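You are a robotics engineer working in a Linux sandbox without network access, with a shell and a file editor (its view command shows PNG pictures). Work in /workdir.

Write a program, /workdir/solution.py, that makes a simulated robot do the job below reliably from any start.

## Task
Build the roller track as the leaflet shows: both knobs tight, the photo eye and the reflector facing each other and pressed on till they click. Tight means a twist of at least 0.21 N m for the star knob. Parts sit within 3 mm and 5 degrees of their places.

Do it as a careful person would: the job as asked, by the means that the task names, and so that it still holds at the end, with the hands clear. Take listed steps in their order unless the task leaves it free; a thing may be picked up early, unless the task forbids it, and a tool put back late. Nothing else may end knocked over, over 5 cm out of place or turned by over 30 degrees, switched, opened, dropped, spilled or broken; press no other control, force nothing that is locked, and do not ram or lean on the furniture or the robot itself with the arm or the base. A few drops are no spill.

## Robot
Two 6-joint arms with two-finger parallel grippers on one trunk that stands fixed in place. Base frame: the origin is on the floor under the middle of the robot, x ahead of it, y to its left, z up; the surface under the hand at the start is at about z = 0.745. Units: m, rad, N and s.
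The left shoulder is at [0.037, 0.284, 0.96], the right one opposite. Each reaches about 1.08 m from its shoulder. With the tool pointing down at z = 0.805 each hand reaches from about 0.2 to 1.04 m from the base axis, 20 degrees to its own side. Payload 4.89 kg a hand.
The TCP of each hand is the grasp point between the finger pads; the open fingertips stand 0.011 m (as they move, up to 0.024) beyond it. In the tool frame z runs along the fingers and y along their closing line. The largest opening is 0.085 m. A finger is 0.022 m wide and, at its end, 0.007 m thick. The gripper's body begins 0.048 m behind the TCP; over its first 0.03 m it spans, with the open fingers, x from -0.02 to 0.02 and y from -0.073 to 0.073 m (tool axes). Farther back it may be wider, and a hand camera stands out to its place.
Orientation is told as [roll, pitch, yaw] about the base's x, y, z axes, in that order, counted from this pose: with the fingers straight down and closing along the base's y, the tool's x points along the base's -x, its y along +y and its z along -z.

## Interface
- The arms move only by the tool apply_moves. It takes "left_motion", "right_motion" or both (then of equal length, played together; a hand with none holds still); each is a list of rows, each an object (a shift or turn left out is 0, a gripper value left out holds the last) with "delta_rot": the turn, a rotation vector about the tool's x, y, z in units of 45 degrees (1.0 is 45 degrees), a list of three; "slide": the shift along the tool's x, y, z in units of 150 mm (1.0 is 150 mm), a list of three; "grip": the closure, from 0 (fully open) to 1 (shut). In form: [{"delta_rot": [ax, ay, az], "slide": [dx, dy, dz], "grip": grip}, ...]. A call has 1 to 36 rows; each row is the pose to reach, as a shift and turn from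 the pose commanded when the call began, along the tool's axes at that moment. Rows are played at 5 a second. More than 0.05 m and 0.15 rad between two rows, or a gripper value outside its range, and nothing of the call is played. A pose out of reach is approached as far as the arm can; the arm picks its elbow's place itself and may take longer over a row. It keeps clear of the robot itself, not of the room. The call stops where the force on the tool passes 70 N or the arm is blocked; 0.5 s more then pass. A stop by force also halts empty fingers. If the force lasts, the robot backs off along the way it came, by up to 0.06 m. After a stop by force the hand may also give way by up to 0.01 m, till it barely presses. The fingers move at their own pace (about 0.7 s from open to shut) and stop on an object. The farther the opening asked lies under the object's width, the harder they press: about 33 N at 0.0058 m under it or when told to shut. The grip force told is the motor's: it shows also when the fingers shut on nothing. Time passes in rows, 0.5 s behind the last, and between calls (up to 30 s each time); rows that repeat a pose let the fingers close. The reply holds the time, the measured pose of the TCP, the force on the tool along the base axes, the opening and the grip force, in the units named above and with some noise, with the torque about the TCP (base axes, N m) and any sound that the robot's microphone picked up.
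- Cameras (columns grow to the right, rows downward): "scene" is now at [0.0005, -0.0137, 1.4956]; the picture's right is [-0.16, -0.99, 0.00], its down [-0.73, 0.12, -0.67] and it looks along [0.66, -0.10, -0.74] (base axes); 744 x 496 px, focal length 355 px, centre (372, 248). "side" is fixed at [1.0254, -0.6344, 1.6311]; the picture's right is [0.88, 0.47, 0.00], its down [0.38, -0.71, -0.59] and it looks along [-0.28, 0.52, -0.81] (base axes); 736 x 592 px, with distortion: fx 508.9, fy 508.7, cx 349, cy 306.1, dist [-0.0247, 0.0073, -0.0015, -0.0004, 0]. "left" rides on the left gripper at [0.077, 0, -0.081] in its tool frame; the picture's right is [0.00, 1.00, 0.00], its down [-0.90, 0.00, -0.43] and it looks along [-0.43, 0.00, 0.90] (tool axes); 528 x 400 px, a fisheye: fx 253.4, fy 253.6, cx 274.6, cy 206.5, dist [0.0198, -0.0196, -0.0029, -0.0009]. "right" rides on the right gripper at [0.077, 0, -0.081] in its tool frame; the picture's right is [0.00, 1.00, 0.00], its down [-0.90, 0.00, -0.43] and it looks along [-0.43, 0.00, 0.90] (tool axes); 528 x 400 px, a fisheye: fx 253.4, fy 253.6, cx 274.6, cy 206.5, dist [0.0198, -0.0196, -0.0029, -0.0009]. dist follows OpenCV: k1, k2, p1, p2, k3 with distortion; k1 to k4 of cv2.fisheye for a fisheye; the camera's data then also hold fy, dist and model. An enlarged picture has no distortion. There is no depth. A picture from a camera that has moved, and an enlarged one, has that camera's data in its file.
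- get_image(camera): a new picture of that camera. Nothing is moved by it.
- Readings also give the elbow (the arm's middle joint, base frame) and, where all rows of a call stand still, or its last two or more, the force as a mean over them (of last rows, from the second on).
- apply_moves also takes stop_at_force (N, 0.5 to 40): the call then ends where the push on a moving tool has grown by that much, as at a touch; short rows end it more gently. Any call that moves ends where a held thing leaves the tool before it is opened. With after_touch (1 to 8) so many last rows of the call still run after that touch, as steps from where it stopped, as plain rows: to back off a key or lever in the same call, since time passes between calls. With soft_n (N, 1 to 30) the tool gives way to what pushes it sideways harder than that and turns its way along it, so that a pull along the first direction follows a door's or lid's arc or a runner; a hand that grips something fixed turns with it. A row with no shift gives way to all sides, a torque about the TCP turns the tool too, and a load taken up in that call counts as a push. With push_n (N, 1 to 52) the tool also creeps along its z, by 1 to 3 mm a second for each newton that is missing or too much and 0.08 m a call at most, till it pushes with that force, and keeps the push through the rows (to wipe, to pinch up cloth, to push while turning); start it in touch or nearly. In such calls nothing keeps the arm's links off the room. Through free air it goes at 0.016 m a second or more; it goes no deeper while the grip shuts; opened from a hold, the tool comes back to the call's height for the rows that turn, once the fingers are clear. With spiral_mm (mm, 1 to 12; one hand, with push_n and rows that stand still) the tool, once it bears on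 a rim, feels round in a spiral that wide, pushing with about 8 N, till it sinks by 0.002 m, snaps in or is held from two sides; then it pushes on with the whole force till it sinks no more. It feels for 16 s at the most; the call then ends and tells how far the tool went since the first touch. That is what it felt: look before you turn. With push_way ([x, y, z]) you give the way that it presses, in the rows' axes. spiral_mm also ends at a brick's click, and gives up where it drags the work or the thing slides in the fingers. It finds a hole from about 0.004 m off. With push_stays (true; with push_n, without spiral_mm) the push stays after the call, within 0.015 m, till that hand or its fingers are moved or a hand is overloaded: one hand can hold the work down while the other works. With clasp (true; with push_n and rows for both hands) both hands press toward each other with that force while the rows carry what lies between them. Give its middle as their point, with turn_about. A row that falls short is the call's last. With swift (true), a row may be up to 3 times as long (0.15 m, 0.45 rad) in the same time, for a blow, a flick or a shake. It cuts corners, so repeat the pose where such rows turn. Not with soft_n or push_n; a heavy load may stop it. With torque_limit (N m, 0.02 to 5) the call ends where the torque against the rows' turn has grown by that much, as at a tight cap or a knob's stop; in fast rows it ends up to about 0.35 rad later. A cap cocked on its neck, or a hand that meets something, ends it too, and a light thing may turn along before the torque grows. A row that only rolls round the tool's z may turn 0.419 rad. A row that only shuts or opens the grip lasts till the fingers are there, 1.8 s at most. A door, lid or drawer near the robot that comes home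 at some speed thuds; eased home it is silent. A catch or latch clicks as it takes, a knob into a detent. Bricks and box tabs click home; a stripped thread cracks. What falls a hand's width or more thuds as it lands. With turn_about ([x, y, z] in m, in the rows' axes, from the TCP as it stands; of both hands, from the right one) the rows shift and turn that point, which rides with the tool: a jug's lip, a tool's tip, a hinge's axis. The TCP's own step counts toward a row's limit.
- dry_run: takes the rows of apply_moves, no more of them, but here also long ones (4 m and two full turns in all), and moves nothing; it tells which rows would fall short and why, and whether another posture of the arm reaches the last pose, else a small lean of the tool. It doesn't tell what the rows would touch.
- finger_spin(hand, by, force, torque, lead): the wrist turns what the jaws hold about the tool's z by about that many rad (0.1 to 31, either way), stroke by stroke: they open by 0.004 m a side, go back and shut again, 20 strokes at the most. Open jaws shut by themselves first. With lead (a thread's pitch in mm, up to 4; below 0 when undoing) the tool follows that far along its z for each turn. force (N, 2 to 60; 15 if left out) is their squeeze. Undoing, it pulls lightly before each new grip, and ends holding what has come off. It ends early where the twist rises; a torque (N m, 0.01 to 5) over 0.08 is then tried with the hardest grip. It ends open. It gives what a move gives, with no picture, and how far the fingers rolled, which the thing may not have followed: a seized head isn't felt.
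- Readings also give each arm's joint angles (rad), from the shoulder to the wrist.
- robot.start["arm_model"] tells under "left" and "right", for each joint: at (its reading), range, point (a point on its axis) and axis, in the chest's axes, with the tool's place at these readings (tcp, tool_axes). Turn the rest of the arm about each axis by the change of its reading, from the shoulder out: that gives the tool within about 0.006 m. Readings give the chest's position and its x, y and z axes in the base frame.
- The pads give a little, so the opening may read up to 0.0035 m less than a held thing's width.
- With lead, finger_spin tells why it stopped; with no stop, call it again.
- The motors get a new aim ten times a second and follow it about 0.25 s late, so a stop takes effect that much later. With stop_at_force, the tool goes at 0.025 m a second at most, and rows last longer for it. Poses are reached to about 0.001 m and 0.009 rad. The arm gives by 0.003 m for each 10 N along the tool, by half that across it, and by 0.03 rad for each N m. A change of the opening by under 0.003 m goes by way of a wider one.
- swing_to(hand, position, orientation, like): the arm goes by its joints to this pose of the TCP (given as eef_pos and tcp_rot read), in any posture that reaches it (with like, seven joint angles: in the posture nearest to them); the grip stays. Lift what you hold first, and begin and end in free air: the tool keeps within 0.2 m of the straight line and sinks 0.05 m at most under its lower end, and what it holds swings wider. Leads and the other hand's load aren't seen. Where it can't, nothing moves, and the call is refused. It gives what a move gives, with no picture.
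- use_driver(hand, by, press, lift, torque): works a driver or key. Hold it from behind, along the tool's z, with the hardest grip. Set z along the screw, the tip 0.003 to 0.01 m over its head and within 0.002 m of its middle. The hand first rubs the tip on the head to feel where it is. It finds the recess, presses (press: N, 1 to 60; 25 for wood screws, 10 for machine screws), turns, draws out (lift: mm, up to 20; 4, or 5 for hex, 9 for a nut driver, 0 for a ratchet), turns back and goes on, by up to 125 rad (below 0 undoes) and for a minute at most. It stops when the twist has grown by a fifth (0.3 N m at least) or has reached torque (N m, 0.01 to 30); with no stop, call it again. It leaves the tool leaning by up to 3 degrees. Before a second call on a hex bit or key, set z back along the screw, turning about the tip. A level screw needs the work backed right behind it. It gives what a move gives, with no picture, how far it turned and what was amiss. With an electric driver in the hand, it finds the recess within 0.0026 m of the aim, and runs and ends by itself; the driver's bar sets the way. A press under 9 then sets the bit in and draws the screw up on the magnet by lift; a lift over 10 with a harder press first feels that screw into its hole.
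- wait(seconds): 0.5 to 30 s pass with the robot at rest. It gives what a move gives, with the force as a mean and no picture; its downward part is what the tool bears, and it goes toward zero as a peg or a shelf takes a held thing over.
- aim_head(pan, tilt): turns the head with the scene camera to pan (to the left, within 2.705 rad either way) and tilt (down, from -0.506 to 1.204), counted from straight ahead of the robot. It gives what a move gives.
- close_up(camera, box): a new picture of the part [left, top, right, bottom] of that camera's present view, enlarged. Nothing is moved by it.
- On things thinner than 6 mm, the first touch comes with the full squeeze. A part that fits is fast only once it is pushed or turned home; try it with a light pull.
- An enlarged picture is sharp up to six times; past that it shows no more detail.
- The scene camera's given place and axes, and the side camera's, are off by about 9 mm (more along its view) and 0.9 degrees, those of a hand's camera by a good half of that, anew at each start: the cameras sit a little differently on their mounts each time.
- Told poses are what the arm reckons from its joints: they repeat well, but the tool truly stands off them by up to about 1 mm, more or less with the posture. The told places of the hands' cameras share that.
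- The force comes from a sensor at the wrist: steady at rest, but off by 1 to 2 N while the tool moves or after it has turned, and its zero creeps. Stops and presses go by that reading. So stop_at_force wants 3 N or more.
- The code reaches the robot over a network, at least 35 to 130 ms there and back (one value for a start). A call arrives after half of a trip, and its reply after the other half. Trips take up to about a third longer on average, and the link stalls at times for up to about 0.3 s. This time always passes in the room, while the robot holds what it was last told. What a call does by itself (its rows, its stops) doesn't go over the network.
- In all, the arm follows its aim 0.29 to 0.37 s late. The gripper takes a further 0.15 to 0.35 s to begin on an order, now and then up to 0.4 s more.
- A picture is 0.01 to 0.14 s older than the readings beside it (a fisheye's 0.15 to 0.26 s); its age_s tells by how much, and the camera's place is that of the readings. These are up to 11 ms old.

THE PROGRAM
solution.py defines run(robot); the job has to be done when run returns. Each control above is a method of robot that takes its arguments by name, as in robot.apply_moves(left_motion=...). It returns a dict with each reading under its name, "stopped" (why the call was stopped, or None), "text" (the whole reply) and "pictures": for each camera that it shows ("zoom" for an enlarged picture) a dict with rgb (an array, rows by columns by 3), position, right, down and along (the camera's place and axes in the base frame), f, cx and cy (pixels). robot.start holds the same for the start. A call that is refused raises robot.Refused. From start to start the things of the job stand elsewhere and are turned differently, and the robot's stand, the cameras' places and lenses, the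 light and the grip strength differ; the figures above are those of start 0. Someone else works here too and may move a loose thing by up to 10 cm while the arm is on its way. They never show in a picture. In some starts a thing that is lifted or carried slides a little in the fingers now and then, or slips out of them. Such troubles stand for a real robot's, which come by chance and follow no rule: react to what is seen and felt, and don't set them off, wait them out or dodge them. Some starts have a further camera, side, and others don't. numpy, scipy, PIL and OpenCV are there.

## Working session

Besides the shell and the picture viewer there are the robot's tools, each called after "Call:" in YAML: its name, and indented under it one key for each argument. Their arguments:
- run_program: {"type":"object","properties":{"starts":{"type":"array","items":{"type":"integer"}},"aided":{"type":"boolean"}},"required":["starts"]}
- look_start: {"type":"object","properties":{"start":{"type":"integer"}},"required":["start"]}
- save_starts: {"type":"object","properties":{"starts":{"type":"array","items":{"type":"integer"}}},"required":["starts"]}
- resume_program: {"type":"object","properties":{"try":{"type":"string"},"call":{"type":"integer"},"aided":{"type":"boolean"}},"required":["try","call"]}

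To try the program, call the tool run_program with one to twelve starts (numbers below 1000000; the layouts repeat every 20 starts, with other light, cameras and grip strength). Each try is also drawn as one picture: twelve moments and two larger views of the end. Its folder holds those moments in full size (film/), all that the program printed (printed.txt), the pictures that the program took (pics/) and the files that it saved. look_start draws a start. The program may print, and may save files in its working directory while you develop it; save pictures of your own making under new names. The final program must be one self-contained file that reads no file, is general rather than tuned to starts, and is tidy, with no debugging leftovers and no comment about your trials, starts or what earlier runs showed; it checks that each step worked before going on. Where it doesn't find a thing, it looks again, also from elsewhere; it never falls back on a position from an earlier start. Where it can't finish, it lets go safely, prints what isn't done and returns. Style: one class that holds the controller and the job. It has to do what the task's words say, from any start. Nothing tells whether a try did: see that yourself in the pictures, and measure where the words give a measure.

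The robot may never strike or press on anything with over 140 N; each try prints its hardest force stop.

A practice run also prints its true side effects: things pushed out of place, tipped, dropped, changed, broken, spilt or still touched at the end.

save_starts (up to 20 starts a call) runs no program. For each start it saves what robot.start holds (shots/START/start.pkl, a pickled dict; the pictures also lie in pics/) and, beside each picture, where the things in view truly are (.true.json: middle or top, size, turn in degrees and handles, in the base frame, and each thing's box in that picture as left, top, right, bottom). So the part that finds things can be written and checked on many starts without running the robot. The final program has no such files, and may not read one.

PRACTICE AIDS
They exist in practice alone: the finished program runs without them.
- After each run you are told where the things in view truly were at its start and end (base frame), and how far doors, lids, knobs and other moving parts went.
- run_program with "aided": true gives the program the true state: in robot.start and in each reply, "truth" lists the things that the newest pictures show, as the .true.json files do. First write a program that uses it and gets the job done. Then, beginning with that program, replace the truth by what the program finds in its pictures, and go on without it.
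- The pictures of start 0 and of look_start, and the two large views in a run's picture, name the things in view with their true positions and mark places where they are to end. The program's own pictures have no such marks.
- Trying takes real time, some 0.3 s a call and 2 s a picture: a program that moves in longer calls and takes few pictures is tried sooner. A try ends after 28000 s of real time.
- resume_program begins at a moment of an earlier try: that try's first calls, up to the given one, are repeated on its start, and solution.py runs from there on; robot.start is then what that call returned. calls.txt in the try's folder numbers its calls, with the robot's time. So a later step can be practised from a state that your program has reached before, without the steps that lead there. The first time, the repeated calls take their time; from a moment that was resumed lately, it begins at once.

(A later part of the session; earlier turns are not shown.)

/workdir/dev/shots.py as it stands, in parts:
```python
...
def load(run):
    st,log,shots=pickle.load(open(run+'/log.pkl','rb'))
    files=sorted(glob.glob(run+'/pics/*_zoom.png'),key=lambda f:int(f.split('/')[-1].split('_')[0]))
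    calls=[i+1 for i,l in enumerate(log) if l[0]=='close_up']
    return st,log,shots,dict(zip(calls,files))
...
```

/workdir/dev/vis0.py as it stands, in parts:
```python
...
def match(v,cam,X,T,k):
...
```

Call:
run_program:
  starts: [0,3,4,5]
  aided: true

```text
start 0: the program ran to its end; ended at 1003 s after 302 calls; force stops 0; side effects: none; picture: runs/012_start0/film.png
truly, at the start (base frame, m): track bed middle [0.609, -0.052, 0.788], turned -80.0 degrees; side frame middle [0.672, -0.247, 0.762], turned 3.0 degrees; guide rail middle [0.779, -0.355, 0.754], turned -6.0 degrees; side frame middle [0.793, -0.298, 0.762], turned -4.0 degrees; guide rail middle [0.699, -0.483, 0.754], turned -158.0 degrees; conveyor roller middle [0.644, 0.34, 0.757], turned -84.0 degrees; conveyor roller middle [0.683, 0.182, 0.763], turned 2.0 degrees; conveyor roller middle [0.735, 0.184, 0.763], turned 2.0 degrees; conveyor roller middle [0.787, 0.186, 0.763], turned 2.0 degrees; conveyor roller middle [0.875, 0.286, 0.757], turned 165.0 degrees; end stop middle [0.755, -0.151, 0.771], turned -10.0 degrees; star knob middle [0.757, 0.012, 0.753], turned 167.0 degrees; star knob middle [0.861, -0.156, 0.753], turned 152.0 degrees; photo eye middle [0.845, -0.041, 0.76], turned 4.0 degrees; reflector middle [0.843, 0.075, 0.76], turned 78.0 degrees; roller cradle middle [0.735, 0.184, 0.755], turned -88.0 degrees
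truly, at the end (base frame, m): track bed middle [0.609, -0.052, 0.788], turned -80.0 degrees; side frame middle [0.655, -0.045, 0.78], turned 100.0 degrees; guide rail middle [0.564, -0.061, 0.806], turned 100.0 degrees; side frame middle [0.565, -0.06, 0.78], turned 99.0 degrees; guide rail middle [0.655, -0.046, 0.806], turned 100.0 degrees; conveyor roller middle [0.599, 0.009, 0.791], turned -81.0 degrees; conveyor roller middle [0.592, 0.051, 0.791], turned -80.0 degrees; conveyor roller middle [0.613, -0.073, 0.791], turned -81.0 degrees; conveyor roller middle [0.62, -0.115, 0.791], turned -80.0 degrees; conveyor roller middle [0.607, -0.032, 0.791], turned -81.0 degrees; end stop middle [0.627, -0.157, 0.789], turned -81.0 degrees; star knob middle [0.585, -0.186, 0.823], turned -106.0 degrees; star knob middle [0.676, -0.171, 0.823], turned -105.0 degrees; photo eye middle [0.545, 0.066, 0.832], turned -78.0 degrees; reflector middle [0.632, 0.081, 0.83], turned -81.0 degrees

start 3: the program ran to its end; ended at 984 s after 288 calls; force stops 0; side effects: none; picture: runs/012_start3/film.png
truly, at the start (base frame, m): track bed middle [0.52, -0.006, 0.788], turned -89.0 degrees; side frame middle [0.582, -0.199, 0.762], turned 1.0 degrees; guide rail middle [0.551, -0.296, 0.754], turned -180.0 degrees; side frame middle [0.56, -0.239, 0.762], turned -2.0 degrees; guide rail middle [0.709, -0.437, 0.754], turned 135.0 degrees; conveyor roller middle [0.323, 0.138, 0.757], turned 113.0 degrees; conveyor roller middle [0.39, 0.303, 0.759], turned 68.0 degrees; conveyor roller middle [0.566, 0.287, 0.761], turned 59.0 degrees; conveyor roller middle [0.788, 0.276, 0.757], turned 80.0 degrees; conveyor roller middle [0.772, 0.376,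 0.757], turned 119.0 degrees; end stop middle [0.651, 0.034, 0.771], turned 6.0 degrees; star knob middle [0.64, -0.087, 0.753], turned -58.0 degrees; star knob middle [0.707, 0.032, 0.753], turned 10.0 degrees; photo eye middle [0.656, 0.133, 0.76], turned 32.0 degrees; reflector middle [0.415, 0.126, 0.76], turned 118.0 degrees; green lens middle [0.651, 0.515, 0.761], turned -90.0 degrees
truly, at the end (base frame, m): track bed middle [0.52, -0.006, 0.788], turned -89.0 degrees; side frame middle [0.565, -0.005, 0.78], turned 91.0 degrees; guide rail middle [0.474, -0.007, 0.806], turned -89.0 degrees; side frame middle [0.473, -0.007, 0.78], turned 91.0 degrees; guide rail middle [0.566, -0.006, 0.806], turned 91.0 degrees; conveyor roller middle [0.518, 0.099, 0.791], turned -89.0 degrees; conveyor roller middle [0.52, 0.016, 0.791], turned -89.0 degrees; conveyor roller middle [0.518, 0.057, 0.791], turned -89.0 degrees; conveyor roller middle [0.52, -0.027, 0.791], turned -89.0 degrees; conveyor roller middle [0.52, -0.069, 0.791], turned -89.0 degrees; end stop middle [0.52, -0.111, 0.789], turned -89.0 degrees; star knob middle [0.475, -0.135, 0.823], turned -129.0 degrees; star knob middle [0.567, -0.134, 0.823], turned -121.0 degrees; photo eye middle [0.474, 0.121, 0.832], turned -90.0 degrees; reflector middle [0.562, 0.123, 0.832], turned -89.0 degrees; fuse box middle [0.461, -0.815, 0.748], turned -88.0 degrees

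start 4: the program ran to its end; ended at 118 s after 46 calls; force stops 0; side effects: none; picture: runs/012_start4/film.png
truly, at the start (base frame, m): track bed middle [0.607, -0.04, 0.788], turned -92.0 degrees; side frame middle [0.707, -0.242, 0.762], turned 0.0 degrees; guide rail middle [0.707, -0.328, 0.754], turned -4.0 degrees; side frame middle [0.749, -0.278, 0.762], turned -2.0 degrees; guide rail middle [0.625, -0.387, 0.754], turned 2.0 degrees; conveyor roller middle [0.578, 0.35, 0.757], turned 12.0 degrees; conveyor roller middle [0.359, 0.027, 0.757], turned -120.0 degrees; conveyor roller middle [0.74, 0.061, 0.757], turned -160.0 degrees; conveyor roller middle [0.741, 0.198, 0.763], turned 0.0 degrees; conveyor roller middle [0.819, 0.215, 0.76], turned 85.0 degrees; end stop middle [0.793, -0.062, 0.771], turned 98.0 degrees; star knob middle [0.76, -0.126, 0.753], turned 24.0 degrees; star knob middle [0.653, -0.48, 0.753], turned -99.0 degrees; photo eye middle [0.734, 0.297, 0.76], turned 18.0 degrees; reflector middle [0.464, 0.028, 0.76], turned -119.0 degrees; roller cradle middle [0.689, 0.198, 0.755], turned -90.0 degrees
truly, at the end (base frame, m): track bed middle [0.607, -0.04, 0.788], turned -92.0 degrees; side frame middle [0.706, -0.243, 0.762], turned 0.0 degrees; guide rail middle [0.707, -0.328, 0.754], turned -4.0 degrees; side frame middle [0.562, -0.039, 0.78], turned 88.0 degrees; guide rail middle [0.625, -0.387, 0.754], turned 2.0 degrees; conveyor roller middle [0.578, 0.35, 0.757], turned 12.0 degrees; conveyor roller middle [0.359, 0.027, 0.757], turned -120.0 degrees; conveyor roller middle [0.74, 0.061, 0.757], turned -160.0 degrees; conveyor roller middle [0.741, 0.198, 0.763], turned 0.0 degrees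; conveyor roller middle [0.819, 0.215, 0.76], turned 85.0 degrees; end stop middle [0.793, -0.062, 0.771], turned 98.0 degrees; star knob middle [0.76, -0.126, 0.753], turned 24.0 degrees; star knob middle [0.653, -0.48, 0.753], turned -99.0 degrees; photo eye middle [0.734, 0.297, 0.76], turned 18.0 degrees; reflector middle [0.464, 0.028, 0.76], turned -119.0 degrees; roller track leaflet middle [0.983, -0.03, 0.878], turned -90.0 degrees
CRASH ~~~~^^^^^^^^^^^^^^^^^^^^^^^^^^^^^^^^^^^^^^^^^^^^^^^^^
  File "solution.py", line 319, in travel
    self.move(*ends, goal, opening=opening)
    ~~~~~~~~~^^^^^^^^^^^^^^^^^^^^^^^^^^^^^^
  File "solution.py", line 298, in move
    raise RuntimeError("a move fell short")
RuntimeError: a move fell short

start 5: the program ran to its end; ended at 48 s after 14 calls; force stops 0; side effects: none; picture: runs/012_start5/film.png
truly, at the start (base frame, m): track bed middle [0.64, 0.041, 0.788], turned 89.0 degrees; side frame middle [0.701, -0.135, 0.762], turned 0.0 degrees; guide rail middle [0.603, -0.167, 0.754], turned 180.0 degrees; side frame middle [0.709, -0.273, 0.762], turned 160.0 degrees; guide rail middle [0.706, -0.394, 0.754], turned -4.0 degrees; conveyor roller middle [0.546, 0.311, 0.757], turned -2.0 degrees; conveyor roller middle [0.421, 0.14, 0.757], turned -144.0 degrees; conveyor roller middle [0.447, 0.326, 0.757], turned 161.0 degrees; conveyor roller middle [0.867, 0.406, 0.757], turned 99.0 degrees; conveyor roller middle [0.652, 0.232, 0.757], turned -94.0 degrees; end stop middle [0.766, 0.178, 0.771], turned 21.0 degrees; star knob middle [0.842, 0.218, 0.753], turned -84.0 degrees; star knob middle [0.795, 0.069, 0.753], turned -139.0 degrees; photo eye middle [0.82, -0.088, 0.76],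 turned 29.0 degrees; reflector middle [0.812, 0.0, 0.76], turned -172.0 degrees; roller cradle middle [0.686, 0.308, 0.755], turned -90.0 degrees
truly, at the end (base frame, m): track bed middle [0.64, 0.041, 0.788], turned 89.0 degrees; side frame middle [0.701, -0.135, 0.762], turned 0.0 degrees; guide rail middle [0.603, -0.167, 0.754], turned 180.0 degrees; side frame middle [0.709, -0.273, 0.762], turned 160.0 degrees; guide rail middle [0.706, -0.394, 0.754], turned -4.0 degrees; conveyor roller middle [0.546, 0.311, 0.757], turned -2.0 degrees; conveyor roller middle [0.421, 0.14, 0.757], turned -144.0 degrees; conveyor roller middle [0.447, 0.326, 0.757], turned 161.0 degrees; conveyor roller middle [0.867, 0.406, 0.757], turned 99.0 degrees; conveyor roller middle [0.652, 0.232, 0.757], turned -94.0 degrees; end stop middle [0.766, 0.178, 0.771], turned 21.0 degrees; star knob middle [0.842, 0.218, 0.753], turned -84.0 degrees; star knob middle [0.795, 0.069, 0.753], turned -139.0 degrees; photo eye middle [0.82, -0.088, 0.76], turned 29.0 degrees; reflector middle [0.812, 0.0, 0.76], turned -172.0 degrees; roller cradle middle [0.686, 0.308, 0.755], turned -90.0 degrees
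CRASH , opening=0.085)
    ~~~~~~~~~~~^^^^^^^^^^^^^^^^^^^^^
  File "solution.py", line 319, in travel
    self.move(*ends, goal, opening=opening)
    ~~~~~~~~~^^^^^^^^^^^^^^^^^^^^^^^^^^^^^^
  File "solution.py", line 298, in move
    raise RuntimeError("a move fell short")
RuntimeError: a move fell short
```

```bash
cd /workdir && sed -i 's/\[:260\])/[:520])/' dev/trace.py; python3 - <<'E'
import pickle,re
for s in (0,):
    st,log,sh=pickle.load(open('/workdir/runs/012_start%d/log.pkl'%s,'rb'))
    for i,l in enumerate(log):
        if l[0]=='finger_spin':
            r=l[2]; h=l[1]['hand']; print(i+1,r['time_s'],r[h+'_eef_pos'],r[h+'_tcp_rot'],r[h+'_opening'],{k:v for k,v in r.items() if not re.match('left|right|chest|head|time|text|pict|truth',k)})
E
awk '/^plan knob/{f=1} f' runs/012_start0/dev.txt | grep -v finger_spin | sed 's/stopped in row.*/STOP/' | cut -c1-170 | awk '/^plan reflector/{exit} 1'; for s in 4 5; do grep -B3 -m1 '^!' runs/012_start$s/dev.txt | cut -c1-400; done; grep -h '^real' runs/012*/dev.txt
```

```text
218 568.8 [0.5855, -0.1863, 0.8452] [-0.007, -0.014, -2.445] 0.0481 {'stopped': None, 'fingers rolled': 16.755, 'strokes': 6}
220 633.5 [0.5855, -0.1864, 0.8439] [-0.019, -0.01, -2.44] 0.0481 {'stopped': None, 'fingers rolled': 15.708, 'strokes': 6}
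222 671.3 [0.5853, -0.186, 0.8435] [-0.012, 0.016, -1.03] 0.0481 {'stopped': 'the twist at the wrist rose to the torque asked for', 'fingers rolled': 5.323, 'strokes': 4}
240 774.7 [0.6763, -0.1711, 0.8464] [-0.007, -0.014, -2.438] 0.0481 {'stopped': None, 'fingers rolled': 16.755, 'strokes': 6}
242 839.0 [0.6765, -0.1711, 0.8451] [-0.021, -0.01, -2.437] 0.0481 {'stopped': None, 'fingers rolled': 15.708, 'strokes': 6}
244 876.9 [0.6758, -0.1712, 0.8446] [-0.005, 0.024, -0.885] 0.0477 {'stopped': 'the twist at the wrist rose to the torque asked for', 'fingers rolled': 5.341, 'strokes': 4}
plan knob right (757.0 12.0 745.0)(0.00 0.00 167.00) (0.0 0.0 27.8)(0.00 180.00 0.00) 0.045 0.0012726338013398079 False
> pick   t=471
  #205 r   (756.5 12.1 108.1) F(1.2 0.1 -0.7) T(-0.02 0.20 0.00) o45.2 g0 
    fit knob d(0.4 0.2 -0.9)(-0.04 0.01 -0.29) e0.72 c0.76 n137
  #207 r   (756.4 12.0 61.9) F(0.1 0.1 -0.8) T(-0.02 0.04 -0.01) o45.2 g0 
  #208 r  {'stop_at_force': 8} (756.6 12.1 26.8) F(0.2 -0.6 -0.1) T(0.09 0.04 -0.01) o45.2 g0 
  #209 r   (756.6 12.1 26.9) F(0.4 -1.0 0.5) T(0.13 0.05 0.00) o31.9 g32 
  #210 r   (756.2 12.1 56.6) F(0.9 -0.4 -0.4) T(0.06 0.12 -0.02) o31.9 g33 
> insert  t=485
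  #211 r   (631.5 -133.3 143.1) F(-1.9 1.8 2.4) T(-0.28 -0.35 0.07) o31.9 g33 
  #212 r   (585.7 -187.3 142.9) F(-3.0 2.4 3.1) T(-0.35 -0.56 0.10) o31.9 g33 
    fit knob d(-0.5 0.5 0.9)(0.26 0.91 0.01) e0.68 c0.90 n134
    fit track d(-0.2 0.3 -0.1)(-0.06 -0.04 0.13) e0.67 c0.90 n1022
  #214 r   (585.8 -186.9 112.6) F(-3.3 2.4 3.3) T(-0.35 -0.62 0.12) o31.9 g33 
  #215 r  {'stop_at_force': 6} (586.0 -186.9 106.0) F(0.2 0.6 -0.3) T(-0.09 0.02 0.00) o31.9 g32 
  #216 r  {'stop_at_force': 5} (585.6 -187.1 102.7) F(-0.2 0.2 0.0) T(-0.05 0.01 -0.01) o31.9 g32 STOP
LEFT knob 5.5 held (0.5 -0.5 -0.9)(-0.26 -0.91 -0.01)
> check knob  t=671
  #224 r   (585.6 -186.5 168.6) F(0.4 -0.3 -0.5) T(0.04 0.07 -0.02) o48.1 g0 
    fit track d(-0.2 -0.2 -0.3)(0.01 -0.03 0.05) e0.70 c0.94 n1804
    fit knob d(0.3 -0.3 -1.4)(-0.18 0.41 0.03) e0.61 c0.88 n137
plan knob right (861.0 -156.0 745.0)(0.00 0.00 152.00) (0.0 0.0 27.8)(0.00 180.00 0.00) 0.045 0.0012726338013398079 False
> pick   t=673
  #226 r   (842.6 -158.0 168.6) F(3.5 -2.9 -3.4) T(0.41 0.63 -0.10) o45.2 g0 
  #227 r   (861.0 -155.7 108.0) F(3.1 -3.6 -3.9) T(0.53 0.59 -0.10) o45.2 g0 
    fit knob d(1.3 0.2 -0.8)(0.03 0.02 0.21) e0.70 c0.73 n137
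  #229 r   (860.1 -155.7 61.7) F(3.2 -3.4 -4.0) T(0.49 0.58 -0.10) o45.2 g0 
  #230 r  {'stop_at_force': 8} (860.0 -155.8 27.1) F(0.0 -0.3 0.9) T(0.05 -0.01 0.00) o45.2 g0 
  #231 r   (860.0 -155.8 27.1) F(0.2 -0.5 0.7) T(0.08 0.02 0.00) o31.9 g33 
  #232 r   (859.6 -155.7 57.1) F(0.5 0.4 0.2) T(-0.06 0.06 -0.01) o31.9 g33 
> insert  t=693
  #233 r   (715.7 -167.9 142.7) F(-1.7 2.3 2.8) T(-0.32 -0.35 0.08) o31.9 g32 
  #234 r   (676.8 -171.2 142.5) F(-3.1 3.3 3.2) T(-0.48 -0.59 0.10) o31.9 g32 
    fit knob d(-0.0 0.5 0.5)(0.23 0.94 -0.03) e0.69 c0.90 n134
    fit track d(0.2 0.1 0.4)(-0.00 0.01 0.00) e0.70 c0.88 n1112
  #236 r   (676.2 -170.8 112.1) F(-2.9 3.7 3.4) T(-0.51 -0.56 0.12) o31.9 g33 
  #237 r  {'stop_at_force': 6} (676.4 -170.9 106.2) F(-0.3 -0.6 -0.4) T(0.08 -0.02 0.01) o31.9 g33 
  #238 r  {'stop_at_force': 5} (676.1 -171.4 102.9) F(-0.5 -0.2 0.1) T(0.00 -0.05 0.00) o31.9 g32 STOP
LEFT knob 5.5 held (0.0 -0.5 -0.5)(-0.23 -0.94 0.03)
> check knob  t=877
  #246 r   (675.8 -171.3 169.3) F(-0.1 -0.7 -0.2) T(0.10 -0.01 -0.03) o47.7 g0 
    fit track d(-0.1 -0.2 -0.2)(0.00 -0.06 0.06) e0.64 c0.89 n1801
    fit knob d(0.6 -0.1 -1.7)(-0.08 0.25 0.29) e0.65 c0.85 n134
plan eye right (845.2 -43.5 745.0)(0.00 0.00 94.00) (0.0 0.0 33.9)(0.00 180.00 0.00) 0.036000000000000004 0.0012726338013398079 False
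> pick   t=879
  #248 r   (845.4 -43.2 113.7) F(2.8 -2.5 -2.6) T(0.38 0.50 -0.10) o35.5 g0 
    fit eye d(1.3 0.4 -3.7)(-0.07 -0.17 0.14) e0.72 c0.86 n212
  #250 r   (844.8 -42.5 64.9) F(2.4 -2.7 -3.3) T(0.38 0.45 -0.10) o35.5 g0 
  #251 r  {'stop_at_force': 8} (845.0 -42.2 30.4) F(0.1 0.6 0.5) T(-0.08 0.00 0.00) o35.5 g0 
  #252 r   (845.0 -42.3 29.6) F(0.3 0.5 0.7) T(-0.06 0.03 0.01) o22.0 g32 
  #253 r   (844.9 -42.5 60.1) F(0.6 0.2 0.3) T(-0.02 0.09 -0.01) o22.0 g33 
> insert  t=895
  #254 r   (543.3 65.3 157.6) F(-1.0 1.5 1.4) T(-0.21 -0.22 0.05) o22.0 g33 
    fit eye d(1.0 0.1 0.3)(0.44 2.35 0.43) e0.73 c0.98 n147
    fit track d(-0.0 0.4 -0.2)(0.14 0.06 -0.08) e0.62 c0.98 n986
  #256 r   (541.5 65.2 126.9) F(-1.5 1.8 2.1) T(-0.26 -0.27 0.05) o22.0 g33 
  #257 r  {'stop_at_force': 6} (540.5 65.2 120.2) F(0.3 0.1 -0.2) T(-0.03 0.05 -0.01) o22.0 g33 
  #258 r  {'stop_at_force': 5} (542.2 65.3 111.6) F(2.1 -0.5 0.6) T(0.11 -0.19 0.01) o22.0 g32 STOP
LEFT eye 8.8 held (-1.2 -0.4 -1.0)(-0.26 -2.00 -0.48)
  #259 r   (542.2 65.5 111.6) F(2.5 -0.1 1.6) T(0.08 -0.20 0.02) o22.0 g32 
  #260 r   (542.3 65.2 111.4) F(3.6 1.3 1.7) T(0.13 -0.12 0.01) o22.0 g33 
  #261 r   (542.5 65.7 110.2) F(3.9 1.1 1.9) T(0.06 -0.15 0.02) o22.0 g33 
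  #262 r   (542.4 65.5 109.1) F(5.5 2.0 1.8) T(0.10 -0.23 0.00) o22.0 g33 
  #263 r   (542.5 65.5 108.0) F(5.1 1.6 1.0) T(0.17 -0.24 0.01) o22.0 g33 
  #264 r   (542.6 65.5 106.7) F(3.4 2.5 1.2) T(0.11 -0.16 0.02) o22.0 g34 
  #265 r   (542.4 65.6 106.1) F(5.0 1.6 1.5) T(0.14 -0.23 0.01) o22.0 g33 
  #266 r   (542.8 65.4 105.0) F(3.1 2.6 0.7) T(0.09 -0.16 0.01) o22.0 g33 
  #268 r   (542.9 65.5 104.8) F(-0.3 -0.1 -0.1) T(0.03 -0.04 0.01) o30.0 g0 
> check eye  t=922
  #269 r   (540.7 65.1 173.9) F(0.2 -1.0 -0.8) T(0.15 0.01 0.00) o30.0 g0 
    fit track d(0.1 0.2 -0.0)(0.01 -0.04 0.03) e0.65 c0.96 n1648
    fit eye d(0.0 0.6 2.0)(-0.01 -0.36 2.23) e0.76 c0.94 n208
  #45 r   (706.7 -242.6 68.9) F(-0.1 0.2 -0.1) T(-0.03 -0.01 0.01) o0.0 g28 
> insert  t=118
  #46 r   (706.7 -242.7 68.7) F(-0.1 -0.2 -0.6) T(0.02 0.00 0.00) o0.0 g27 stopped in row 1 (right hand): the held thing left the tool; the commanded pose is now the measured one
! insert RuntimeError('a move fell short')
> calibrate t=39
  #13 r   (662.2 115.2 404.3) F(-0.3 -0.6 0.6) T(0.08 -0.03 -0.01) o85.1 g0 
  #14 r   (662.0 117.0 404.3) F(-0.2 0.8 -0.1) T(-0.10 -0.06 -0.01) o85.1 g0 
! calibrate RuntimeError('a move fell short')
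real 1279 s cpu 31 s calls 302
real 1270 s cpu 30 s calls 288
real 85 s cpu 5 s calls 46
real 32 s cpu 2 s calls 14
```

```bash
cd /workdir && cat src/10_head.py src/20_geometry.py src/30_arm.py
```

```text
"""Builds the roller track: side frames, rollers, end stop, guide rails, knobs, photo eye, reflector.

Everything is found with the hand cameras. Each part has a model of convex solids that is fitted to the
pictures: on the table before it is gripped, in the fingers before it is set down, and in its place after.
Poses are 4 x 4 matrices; a part's origin is the middle of its underside, or of a roller's axis.
"""
from itertools import combinations, product
from types import SimpleNamespace as Record

import cv2
import numpy as np
from scipy.optimize import least_squares
from scipy.spatial import ConvexHull
from scipy.spatial.transform import Rotation

MM = 0.001
TABLE = 0.745
SIDE = {"left": 1, "right": -1}
DOWN = np.diag([-1.0, 1.0, -1.0, 1.0])
CAMERA_PLACE, CAMERA_TILT = (0.077, 0.0, -0.081), 0.4445
FAR_BOX, LONG_BOX = [125, 2, 425, 260], [215, 2, 335, 365]
NEAR_BOX, CLOSE_BOX = [215, 70, 335, 350], [190, 115, 360, 295]

# The bed's frame has x along the flow arrow; sizes in mm.
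POST_X, POST_Y = 128, 46
NOTCHES = (-105, -63, -21, 21, 63, 105)
BED_TOP, FRAME_TOP, RAIL_TOP, STUD_TOP, POST_TOP = 18, 52, 70, 77.2, 86

# How each part is gripped (mm, in its frame): its width, and the choices for the fingertips' height and for
# the shift toward the camera's side. A rail is held off its middle, so that the camera sees its hole.
GRIPS = {"frame": (16, (14, 20, 25), (0, -7, 7)), "rail": (16, (5.5, 8), (42,)),
         "roller": (24, (-8, -5, -3), (0, -8, 8, -16, 16, -24, 24)), "stop": (20, (30, 35), (0, -8, 8, -16, 16)),
         "knob": (31, (4.5,), (0,)), "eye": (22, (10, 15), (0,)), "reflector": (22, (10, 15), (0,))}
# How high over its seat a part first meets the track, and how high it is held while the camera looks (mm).
DROPS = {"frame": (68, 82), "rail": (34, 48), "roller": (14, 32), "stop": (34, 48),
         "knob": (7, 45), "eye": (16, 55), "reflector": (16, 55)}

# The map of the table: x and y limits and the side of a cell.
MAP_X, MAP_Y, CELL = (0.16, 1.10), (-0.76, 0.76), 0.002


class RollerTrack:
    # ------------------------------------------------------------------ poses and solids

    @staticmethod
    def pose(shift=(0, 0, 0), turn=(0, 0, 0)):
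        shift = np.asarray(shift, float)
        matrix = np.zeros(shift.shape[:-1] + (4, 4))
        matrix[..., :3, :3] = Rotation.from_rotvec(turn).as_matrix()
        matrix[..., :3, 3], matrix[..., 3, 3] = shift, 1
        return matrix

    def at(self, x=0, y=0, z=0, yaw=0):
        """A pose from a shift in mm and a turn about z."""
        return self.pose(np.array([x, y, z]) * MM, (0, 0, yaw))

    @staticmethod
    def carry(pose, points):
        return points @ np.swapaxes(pose[..., :3, :3], -1, -2) + pose[..., None, :3, 3]

    @staticmethod
    def apart(one, other):
        """The distance and the angle between two poses."""
        step = np.linalg.inv(one) @ other
        return np.linalg.norm(step[:3, 3]), Rotation.from_matrix(step[:3, :3]).magnitude()

    @staticmethod
    def solid(corners, colour=None):
        corners = np.array(corners, float) * MM
        planes = ConvexHull(corners).equations
        first = np.unique(planes.round(6) + 0.0, axis=0, return_index=True)[1]
        return Record(corners=corners, planes=planes[first], colour=colour)

    def block(self, x, y, z, colour=None):
        """A box; each side is given by its two limits, or by one number for plus and minus."""
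        return self.solid(list(product(*[(-s, s) if np.isscalar(s) else s for s in (x, y, z)])), colour)

    def rod(self, axis, middle, rings, colour=None):
        """A round solid along an axis, from its rings (place on the axis, radius)."""
        angles = np.linspace(0, 2 * np.pi, 24, endpoint=False)
        circle = np.c_[np.cos(angles), np.sin(angles)] * 1.005
        return self.solid(np.vstack([np.insert(middle + radius * circle, axis, place, axis=1)
                                     for place, radius in rings]), colour)

    def shape(self, solids, marks=(), spacing=1.5):
        """A model: points along the solids' edges and the marks' outlines, and coloured points on the faces."""
        lines, skin, colours = [], [], []
        for solid in solids:
            on = np.abs(solid.corners @ solid.planes[:, :3].T + solid.planes[:, 3]) < 1e-7
            for i, j in combinations(range(len(solid.planes)), 2):
                ends = solid.corners[on[:, i] & on[:, j]]
                if len(ends) == 2:
                    lines.append((*ends, solid.planes[i, :3], solid.planes[j, :3]))
            for face, plane in zip(on.T, solid.planes) if solid.colour else ():
                corners = solid.corners[face]
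                middle, area = corners.mean(0), np.prod(np.linalg.svd(corners - corners.mean(0))[1][:2])
                for k in range(int(np.clip(area / (3 * spacing * MM) ** 2, 1, 40))):
                    share = 0.9 * np.sqrt((k * 0.618 + 0.5) % 1)
                    skin.append([middle + share * (corners[k % len(corners)] - middle), plane[:3]])
                    colours.append(solid.colour)
        up = np.array([0.0, 0.0, 1.0])
        for outline in marks:
            outline = np.array(outline, float) * MM
            lines += [(start, end, up, up) for start, end in zip(outline, np.roll(outline, 1, axis=0))]
        edges = []
        for start, end, one, other in lines:
            length = np.linalg.norm(end - start)
            count = max(1, round(length / (spacing * MM)))
            edges += [[start + (end - start) * (k + 0.5) / count, (end - start) / length, one, other]
                      for k in range(count)]
        edges = np.array(edges)
        aside = (edges[:, 2] - edges[:, 3]) * 0.1 * MM
        flush = self.inside(solids, edges[:, 0] + aside) | self.inside(solids, edges[:, 0] - aside)
        flush &= np.abs(aside).any(axis=1)
        corners = np.vstack([solid.corners for solid in solids])
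        return Record(solids=solids, edges=edges[~flush], skin=np.array(skin).reshape(-1, 2, 3),
                      colours=np.array(colours), corners=corners, middle=(corners.min(0) + corners.max(0)) / 2)

    def joined(self, parts):
        """One model from several (kind, pose)."""
        def moved(rows, pose):
            return rows @ pose[:3, :3].T + np.eye(rows.shape[1], 1) * pose[:3, 3]

        parts = [(self.shapes[kind], pose) for kind, pose in parts]
        solids = [Record(corners=self.carry(pose, solid.corners), planes=solid.planes @ np.linalg.inv(pose))
                  for shape, pose in parts for solid in shape.solids]
        return Record(solids=solids, middle=parts[0][0].middle,
                      edges=np.vstack([moved(shape.edges, pose) for shape, pose in parts]),
                      skin=np.vstack([moved(shape.skin, pose) for shape, pose in parts]),
                      colours=np.concatenate([shape.colours for shape, _ in parts]))

    @staticmethod
    def inside(solids, points):
        return np.any([(points @ s.planes[:, :3].T + s.planes[:, 3]).max(1) < -1e-6 for s in solids], axis=0)

    def make_shapes(self):
        def ring(x, y, z, radius):
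            return [(x + radius * np.cos(a), y + radius * np.sin(a), z) for a in np.arange(16) * np.pi / 8]

        def tooth(low, high, chamfers):
            profile = [(low, 24), (high, 24), (low, 32.5), (high, 32.5),
                       (low + 1.5 * chamfers[0], 34), (high - 1.5 * chamfers[1], 34)]
            profile = [p for k, p in enumerate(profile) if k not in (2, 3) or chamfers[k - 2]]
            return self.solid([(x, y, z) for x, z in profile for y in (-8, 8)], "light")

        posts = [self.rod(2, (-POST_X, y), ((BED_TOP, 2.85), (POST_TOP - 4.5, 2.85), (POST_TOP, 1.3)))
                 for y in (-POST_Y, POST_Y)]
        studs = [self.rod(2, (POST_X, y), ((BED_TOP, 2.9), (STUD_TOP - 1, 2.9), (STUD_TOP, 2.3)))
                 for y in (-POST_Y, POST_Y)]
        arrow = [(x, y, BED_TOP) for x, y in (
            (-23.5, 1.6), (52, 1.6), (52, 10.5), (70.5, 0), (52, -10.5), (52, -1.6), (-23.5, -1.6))]
        limits = [-140] + [n + s for n in NOTCHES for s in (-4.4, 4.4)] + [140]
        teeth = [tooth(limits[2 * k], limits[2 * k + 1], (k > 0, k < 6)) for k in range(7)]
        pegs = [self.block((x - 4, x + 4), (y - 2, y + 2), (14, 20))
                for x in (-50, 50) for y in np.add.outer(np.arange(-2, 3) * 52, (-7, 7)).ravel()]
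        return {
            "bed": self.shape([self.block(149.8, 64.8, (0, BED_TOP), "dark")] + posts + studs, [arrow], 3),
            "frame": self.shape([self.block(140, 8, (0, 24))] + teeth,
                                [ring(x, 0, 34, 3.7) for x in (-POST_X, POST_X)], 2.5),
            "rail": self.shape([self.block(140, 8, (0, 18), "green")],
                               [ring(x, 0, 18, 3.7) for x in (-POST_X, POST_X)], 2.5),
            "roller": self.shape([self.rod(0, (0, 0), ((-36, 12), (36, 12)), "blue"),
                                  self.rod(0, (0, 0), ((-52, 4), (52, 4)))]),
            "stop": self.shape([self.block(36.3, 8, (0, 52), "yellow"), self.block(52, 3.9, (24, 32)),
                                self.block(30, 10, (41, 51))]),
            "knob": self.shape([self.rod(2, (0, 0), ((4, 15.1), (16, 15.1)), "black"),
                                self.rod(2, (0, 0), ((0, 7), (4, 7)))], [ring(0, 0, 16, 4.4)]),
            "eye": self.shape([self.block(11, 11, (0, 30), "orange"), self.rod(0, (0, 17.3), ((11, 8.2), (16, 8.2)))],
                              [[(1.7, -4.2, 30), (9, 0, 30), (1.7, 4.2, 30)]], 1),
            "reflector": self.shape([self.block(11, 11, (0, 30), "light"),
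                                     self.block((11, 14), 10, (1, 29), "red")], spacing=1),
            "cradle": self.shape([self.block(56, 125, (0, 4), "dark"), self.block((-54, -46), 125, (4, 14)),
                                  self.block((46, 54), 125, (4, 14))] + pegs, spacing=4),
        }

    @staticmethod
    def fingertip(opening):
        """How far the fingertips stand beyond the TCP."""
        return np.sqrt(0.057 ** 2 - (opening / 2 - 0.0056) ** 2) - 0.0328

    def gripper(self, opening):
        """The solids of a hand in its tool frame: body, wrist, camera, and each finger's pad, back and links."""
        gap, tip = opening / 2 / MM, self.fingertip(opening) / MM
        solids = [self.block(20, 44, (-78, -51)), self.block(40, 44, (-240, -70)), self.block((55, 100), 22, (-125, -62))]
        outlines = ((11, ((gap, tip), (gap + 7, tip), (gap + 7, tip - 37), (gap, tip - 37))),
                    (7.5, ((gap + 6, tip - 4), (gap + 10.5, tip - 4), (gap + 13, tip - 9), (gap + 13, tip - 40), (gap + 6, tip - 40))),
                    (19, ((gap - 0.5, tip - 41), (gap + 13, tip - 41), (20, -78), (5, -78))),
                    (14, ((gap + 10, tip - 36), (gap + 31, tip - 39), (73, -62), (73, -78), (30, -78))))
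        return solids + [self.solid([(x, side * y, z) for x in (-half, half) for y, z in outline])
                         for half, outline in outlines for side in (-1, 1)]

    def hand_points(self, opening):
        share = np.linspace(0, 1, 5)[:, None]
        return np.unique(np.vstack([one + share * (other - one) for solid in self.gripper(opening)
                                    for one, other in combinations(solid.corners, 2)]).round(4), axis=0)

    def clearance(self, points, obstacles, limit=0.02):
        """How far each set of points stays from the obstacles (solids, pose) as it comes down from above."""
        gaps = np.full(points.shape[:-1], limit)
        for solids, pose in obstacles:
            corners = self.carry(pose, np.vstack([solid.corners for solid in solids]))
            near = np.all((points > corners.min(0) - (limit, limit, 1)) & (points < corners.max(0) + limit), axis=-1)
            for solid in solids if near.any() else ():
                planes = solid.planes @ np.linalg.inv(pose)
                planes = planes[planes[:, 2] > -0.2]
                gaps[near] = np.minimum(gaps[near], (points[near] @ planes[:, :3].T + planes[:, 3]).max(1))
        return gaps.min(-1)

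    # ------------------------------------------------------------------ arms

    def __init__(self, robot):
        self.robot, self.reading = robot, robot.start
        self.aim = {hand: self.tool(hand) for hand in SIDE}
        self.told_mount = self.pose(CAMERA_PLACE, (0, -CAMERA_TILT, 0)) @ self.at(yaw=np.pi / 2)
        self.mount = {hand: self.told_mount for hand in SIDE}
        self.table_tint = {hand: np.array([-0.22, 0.11]) for hand in SIDE}
        self.shapes = self.make_shapes()
        self.hand = self.bed = self.held = None
        self.loose, self.built, self.clutter = [], [], []

    def tool(self, hand):
        pose = self.pose(self.reading[hand + "_eef_pos"])
        pose[:3, :3] = Rotation.from_euler("xyz", self.reading[hand + "_tcp_rot"]).as_matrix()
        return pose @ DOWN

    def down(self, x, y, z, yaw):
        return self.pose((x, y, z), (0, 0, yaw)) @ DOWN

    def raised(self, pose, height):
        return self.pose((0, 0, height)) @ pose

    @staticmethod
    def posture(hand, pose):
        """The arm's stretch, the turn of its shoulder and the roll of its wrist for a tool pose."""
        wrist = pose[:3, 3] - 0.242 * pose[:3, 2] - (0.06, 0.42 * SIDE[hand], 0.96)
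        turn = np.arctan2(wrist[1], wrist[0]) + SIDE[hand] * np.arcsin(min(1, 0.134 / np.hypot(*wrist[:2])))
        across = np.array([-np.sin(turn), np.cos(turn), 0])
        out = np.cross(pose[:3, 2], across)
        out /= np.linalg.norm(out)
        link = wrist - 0.1 * out
        return np.linalg.norm(link - across * (link @ across)), turn, np.arctan2(-out @ pose[:3, 1], -out @ pose[:3, 0])

    def reaches(self, hand, pose):
        stretch, _, roll = self.posture(hand, pose)
        from_other = np.hypot(pose[0, 3] - 0.06, pose[1, 3] + 0.42 * SIDE[hand])
        return 0.17 < stretch < 0.808 and abs(roll) < 2.9 and from_other > 0.36

    def play(self, way, opening=None, **options):
        """Takes the working hand through a list of poses; tells whether that ran without a stop."""
        hand = self.hand
        for first in range(0, len(way), 36):
            part = np.array(way[first:first + 36])
            rows = [{"slide": (step[:3, 3] / 0.15).tolist(),
                     "delta_rot": (Rotation.from_matrix(step[:3, :3]).as_rotvec() / (np.pi / 4)).tolist()}
                    for step in np.linalg.inv(self.aim[hand]) @ part]
            for row in rows if opening is not None else ():
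                row["grip"] = float(np.clip(1 - opening / 0.085, 0, 1))
            self.reading = self.robot.apply_moves(**{hand + "_motion": rows}, **options)
            start, self.aim[hand], tool = self.aim[hand], part[-1], self.tool(hand)
            distance, angle = self.apart(part[-1], tool)
            if self.reading["stopped"] or distance > 0.02 or angle > 0.08:
                run = part[-1, :3, 3] - start[:3, 3]
                straight = "stop_at_force" in options and self.apart(start, part[-1])[1] < 0.001
                share = (tool[:3, 3] - start[:3, 3]) @ run / (run @ run + 1e-12)
                self.aim[hand] = self.pose(run * share) @ start if straight else tool
                return False
        return True

    def line(self, start, goal, step=0.04):
        """Poses from one to the other that start and end gently and keep the wrist within its range."""
        turn = sum(self.posture(self.hand, goal)[1:]) - sum(self.posture(self.hand, start)[1:])
        rest = Rotation.from_matrix((self.at(yaw=-turn) @ goal)[:3, :3] @ start[:3, :3].T).as_rotvec()
        shift = goal[:3, 3] - start[:3, 3]
        count = int(np.pi / 2 * max(np.linalg.norm(shift) / step, (abs(turn) + np.linalg.norm(rest)) / 0.14)) + 1
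        way = []
        for share in (1 - np.cos(np.arange(1, count + 1) * np.pi / count)) / 2:
            way.append(self.at(yaw=turn * share) @ self.pose(turn=rest * share) @ start)
            way[-1][:3, 3] = start[:3, 3] + shift * share
        return way

    def move(self, *goals, opening=None):
        """Moves through free air by way of the given poses, and makes sure that the hand has arrived."""
        hand, way = self.hand, [self.aim[self.hand]]
        for goal in goals:
            way += self.line(way[-1], goal)
        for _ in range(3):
            if not self.play(way[1:] + way[-1:] * 2, opening):
                break
            miss = self.tool(hand)[:3, 3] - goal[:3, 3]
            twist = Rotation.from_matrix(self.tool(hand)[:3, :3] @ goal[:3, :3].T).as_rotvec()
            miss, twist = miss - miss.clip(-0.6 * MM, 0.6 * MM), twist - twist.clip(-0.006, 0.006)
            self.aim[hand] = self.pose(turn=twist) @ goal
            self.aim[hand][:3, 3] = goal[:3, 3] + miss
            if np.linalg.norm(miss) < 0.7 * MM and np.linalg.norm(twist) < 0.004:
                return
            way = [self.aim[hand]] + self.line(self.aim[hand], goal)
        if self.reading["stopped"] or self.apart(self.tool(hand), goal)[0] > 3 * MM:
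            raise RuntimeError("a move fell short")

    def obstacles(self, without=None):
        things = [thing for thing in self.loose if thing is not without]
        found = [(self.shapes[thing.kind].solids, thing.pose) for thing in things] + self.clutter
        return found if self.bed is None else found + [(self.track().solids, self.bed)]

    def track(self):
        return self.joined([("bed", np.eye(4))] + self.built)

    def travel(self, goal, opening=None):
        """Goes up, across above everything in the way, and down to a pose."""
        points = self.hand_points(opening or self.reading[self.hand + "_opening"])[::3]
        if self.held:
            points = np.vstack([points, self.carry(self.held.pose, self.shapes[self.held.kind].edges[::2, 0])])
        start = self.aim[self.hand]
        for height in np.arange(max(start[2, 3], goal[2, 3]), 1.3, 0.015):
            ends = [self.raised(pose, height - pose[2, 3]) for pose in (start, goal)]
            swept = self.carry(np.array(ends + self.line(*ends, step=0.015)), points)
            if swept[..., 2].min() > TABLE + 0.02 and self.clearance(swept, self.obstacles()).min() > 0.011:
                break
        self.move(*ends, goal, opening=opening)

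    def feel(self, goal, force, step):
        """Goes straight to a pose in short steps; tells whether it got there without a touch of that force."""
        start = self.aim[self.hand]
        count = int(np.linalg.norm(goal[:3, 3] - start[:3, 3]) / step) + 1
        way = [self.pose((start[:3, 3] - goal[:3, 3]) * (1 - k / count)) @ goal for k in range(1, count + 1)]
        return self.play(way + way[-1:], stop_at_force=force)

    def grip(self, opening):
        self.play([self.aim[self.hand]] * 5, opening)

    def park(self):
        if self.hand:
            start = self.aim[self.hand]
            self.move(self.raised(start, max(0, 1.08 - start[2, 3])),
                      self.down(0.4, 0.78 * SIDE[self.hand], 1.15, 0.6 * SIDE[self.hand]))
        self.hand = None

    def use(self, hand):
        """Makes a hand the working one; the other waits aside."""
        if hand != self.hand:
            self.park()
            self.hand = hand
```

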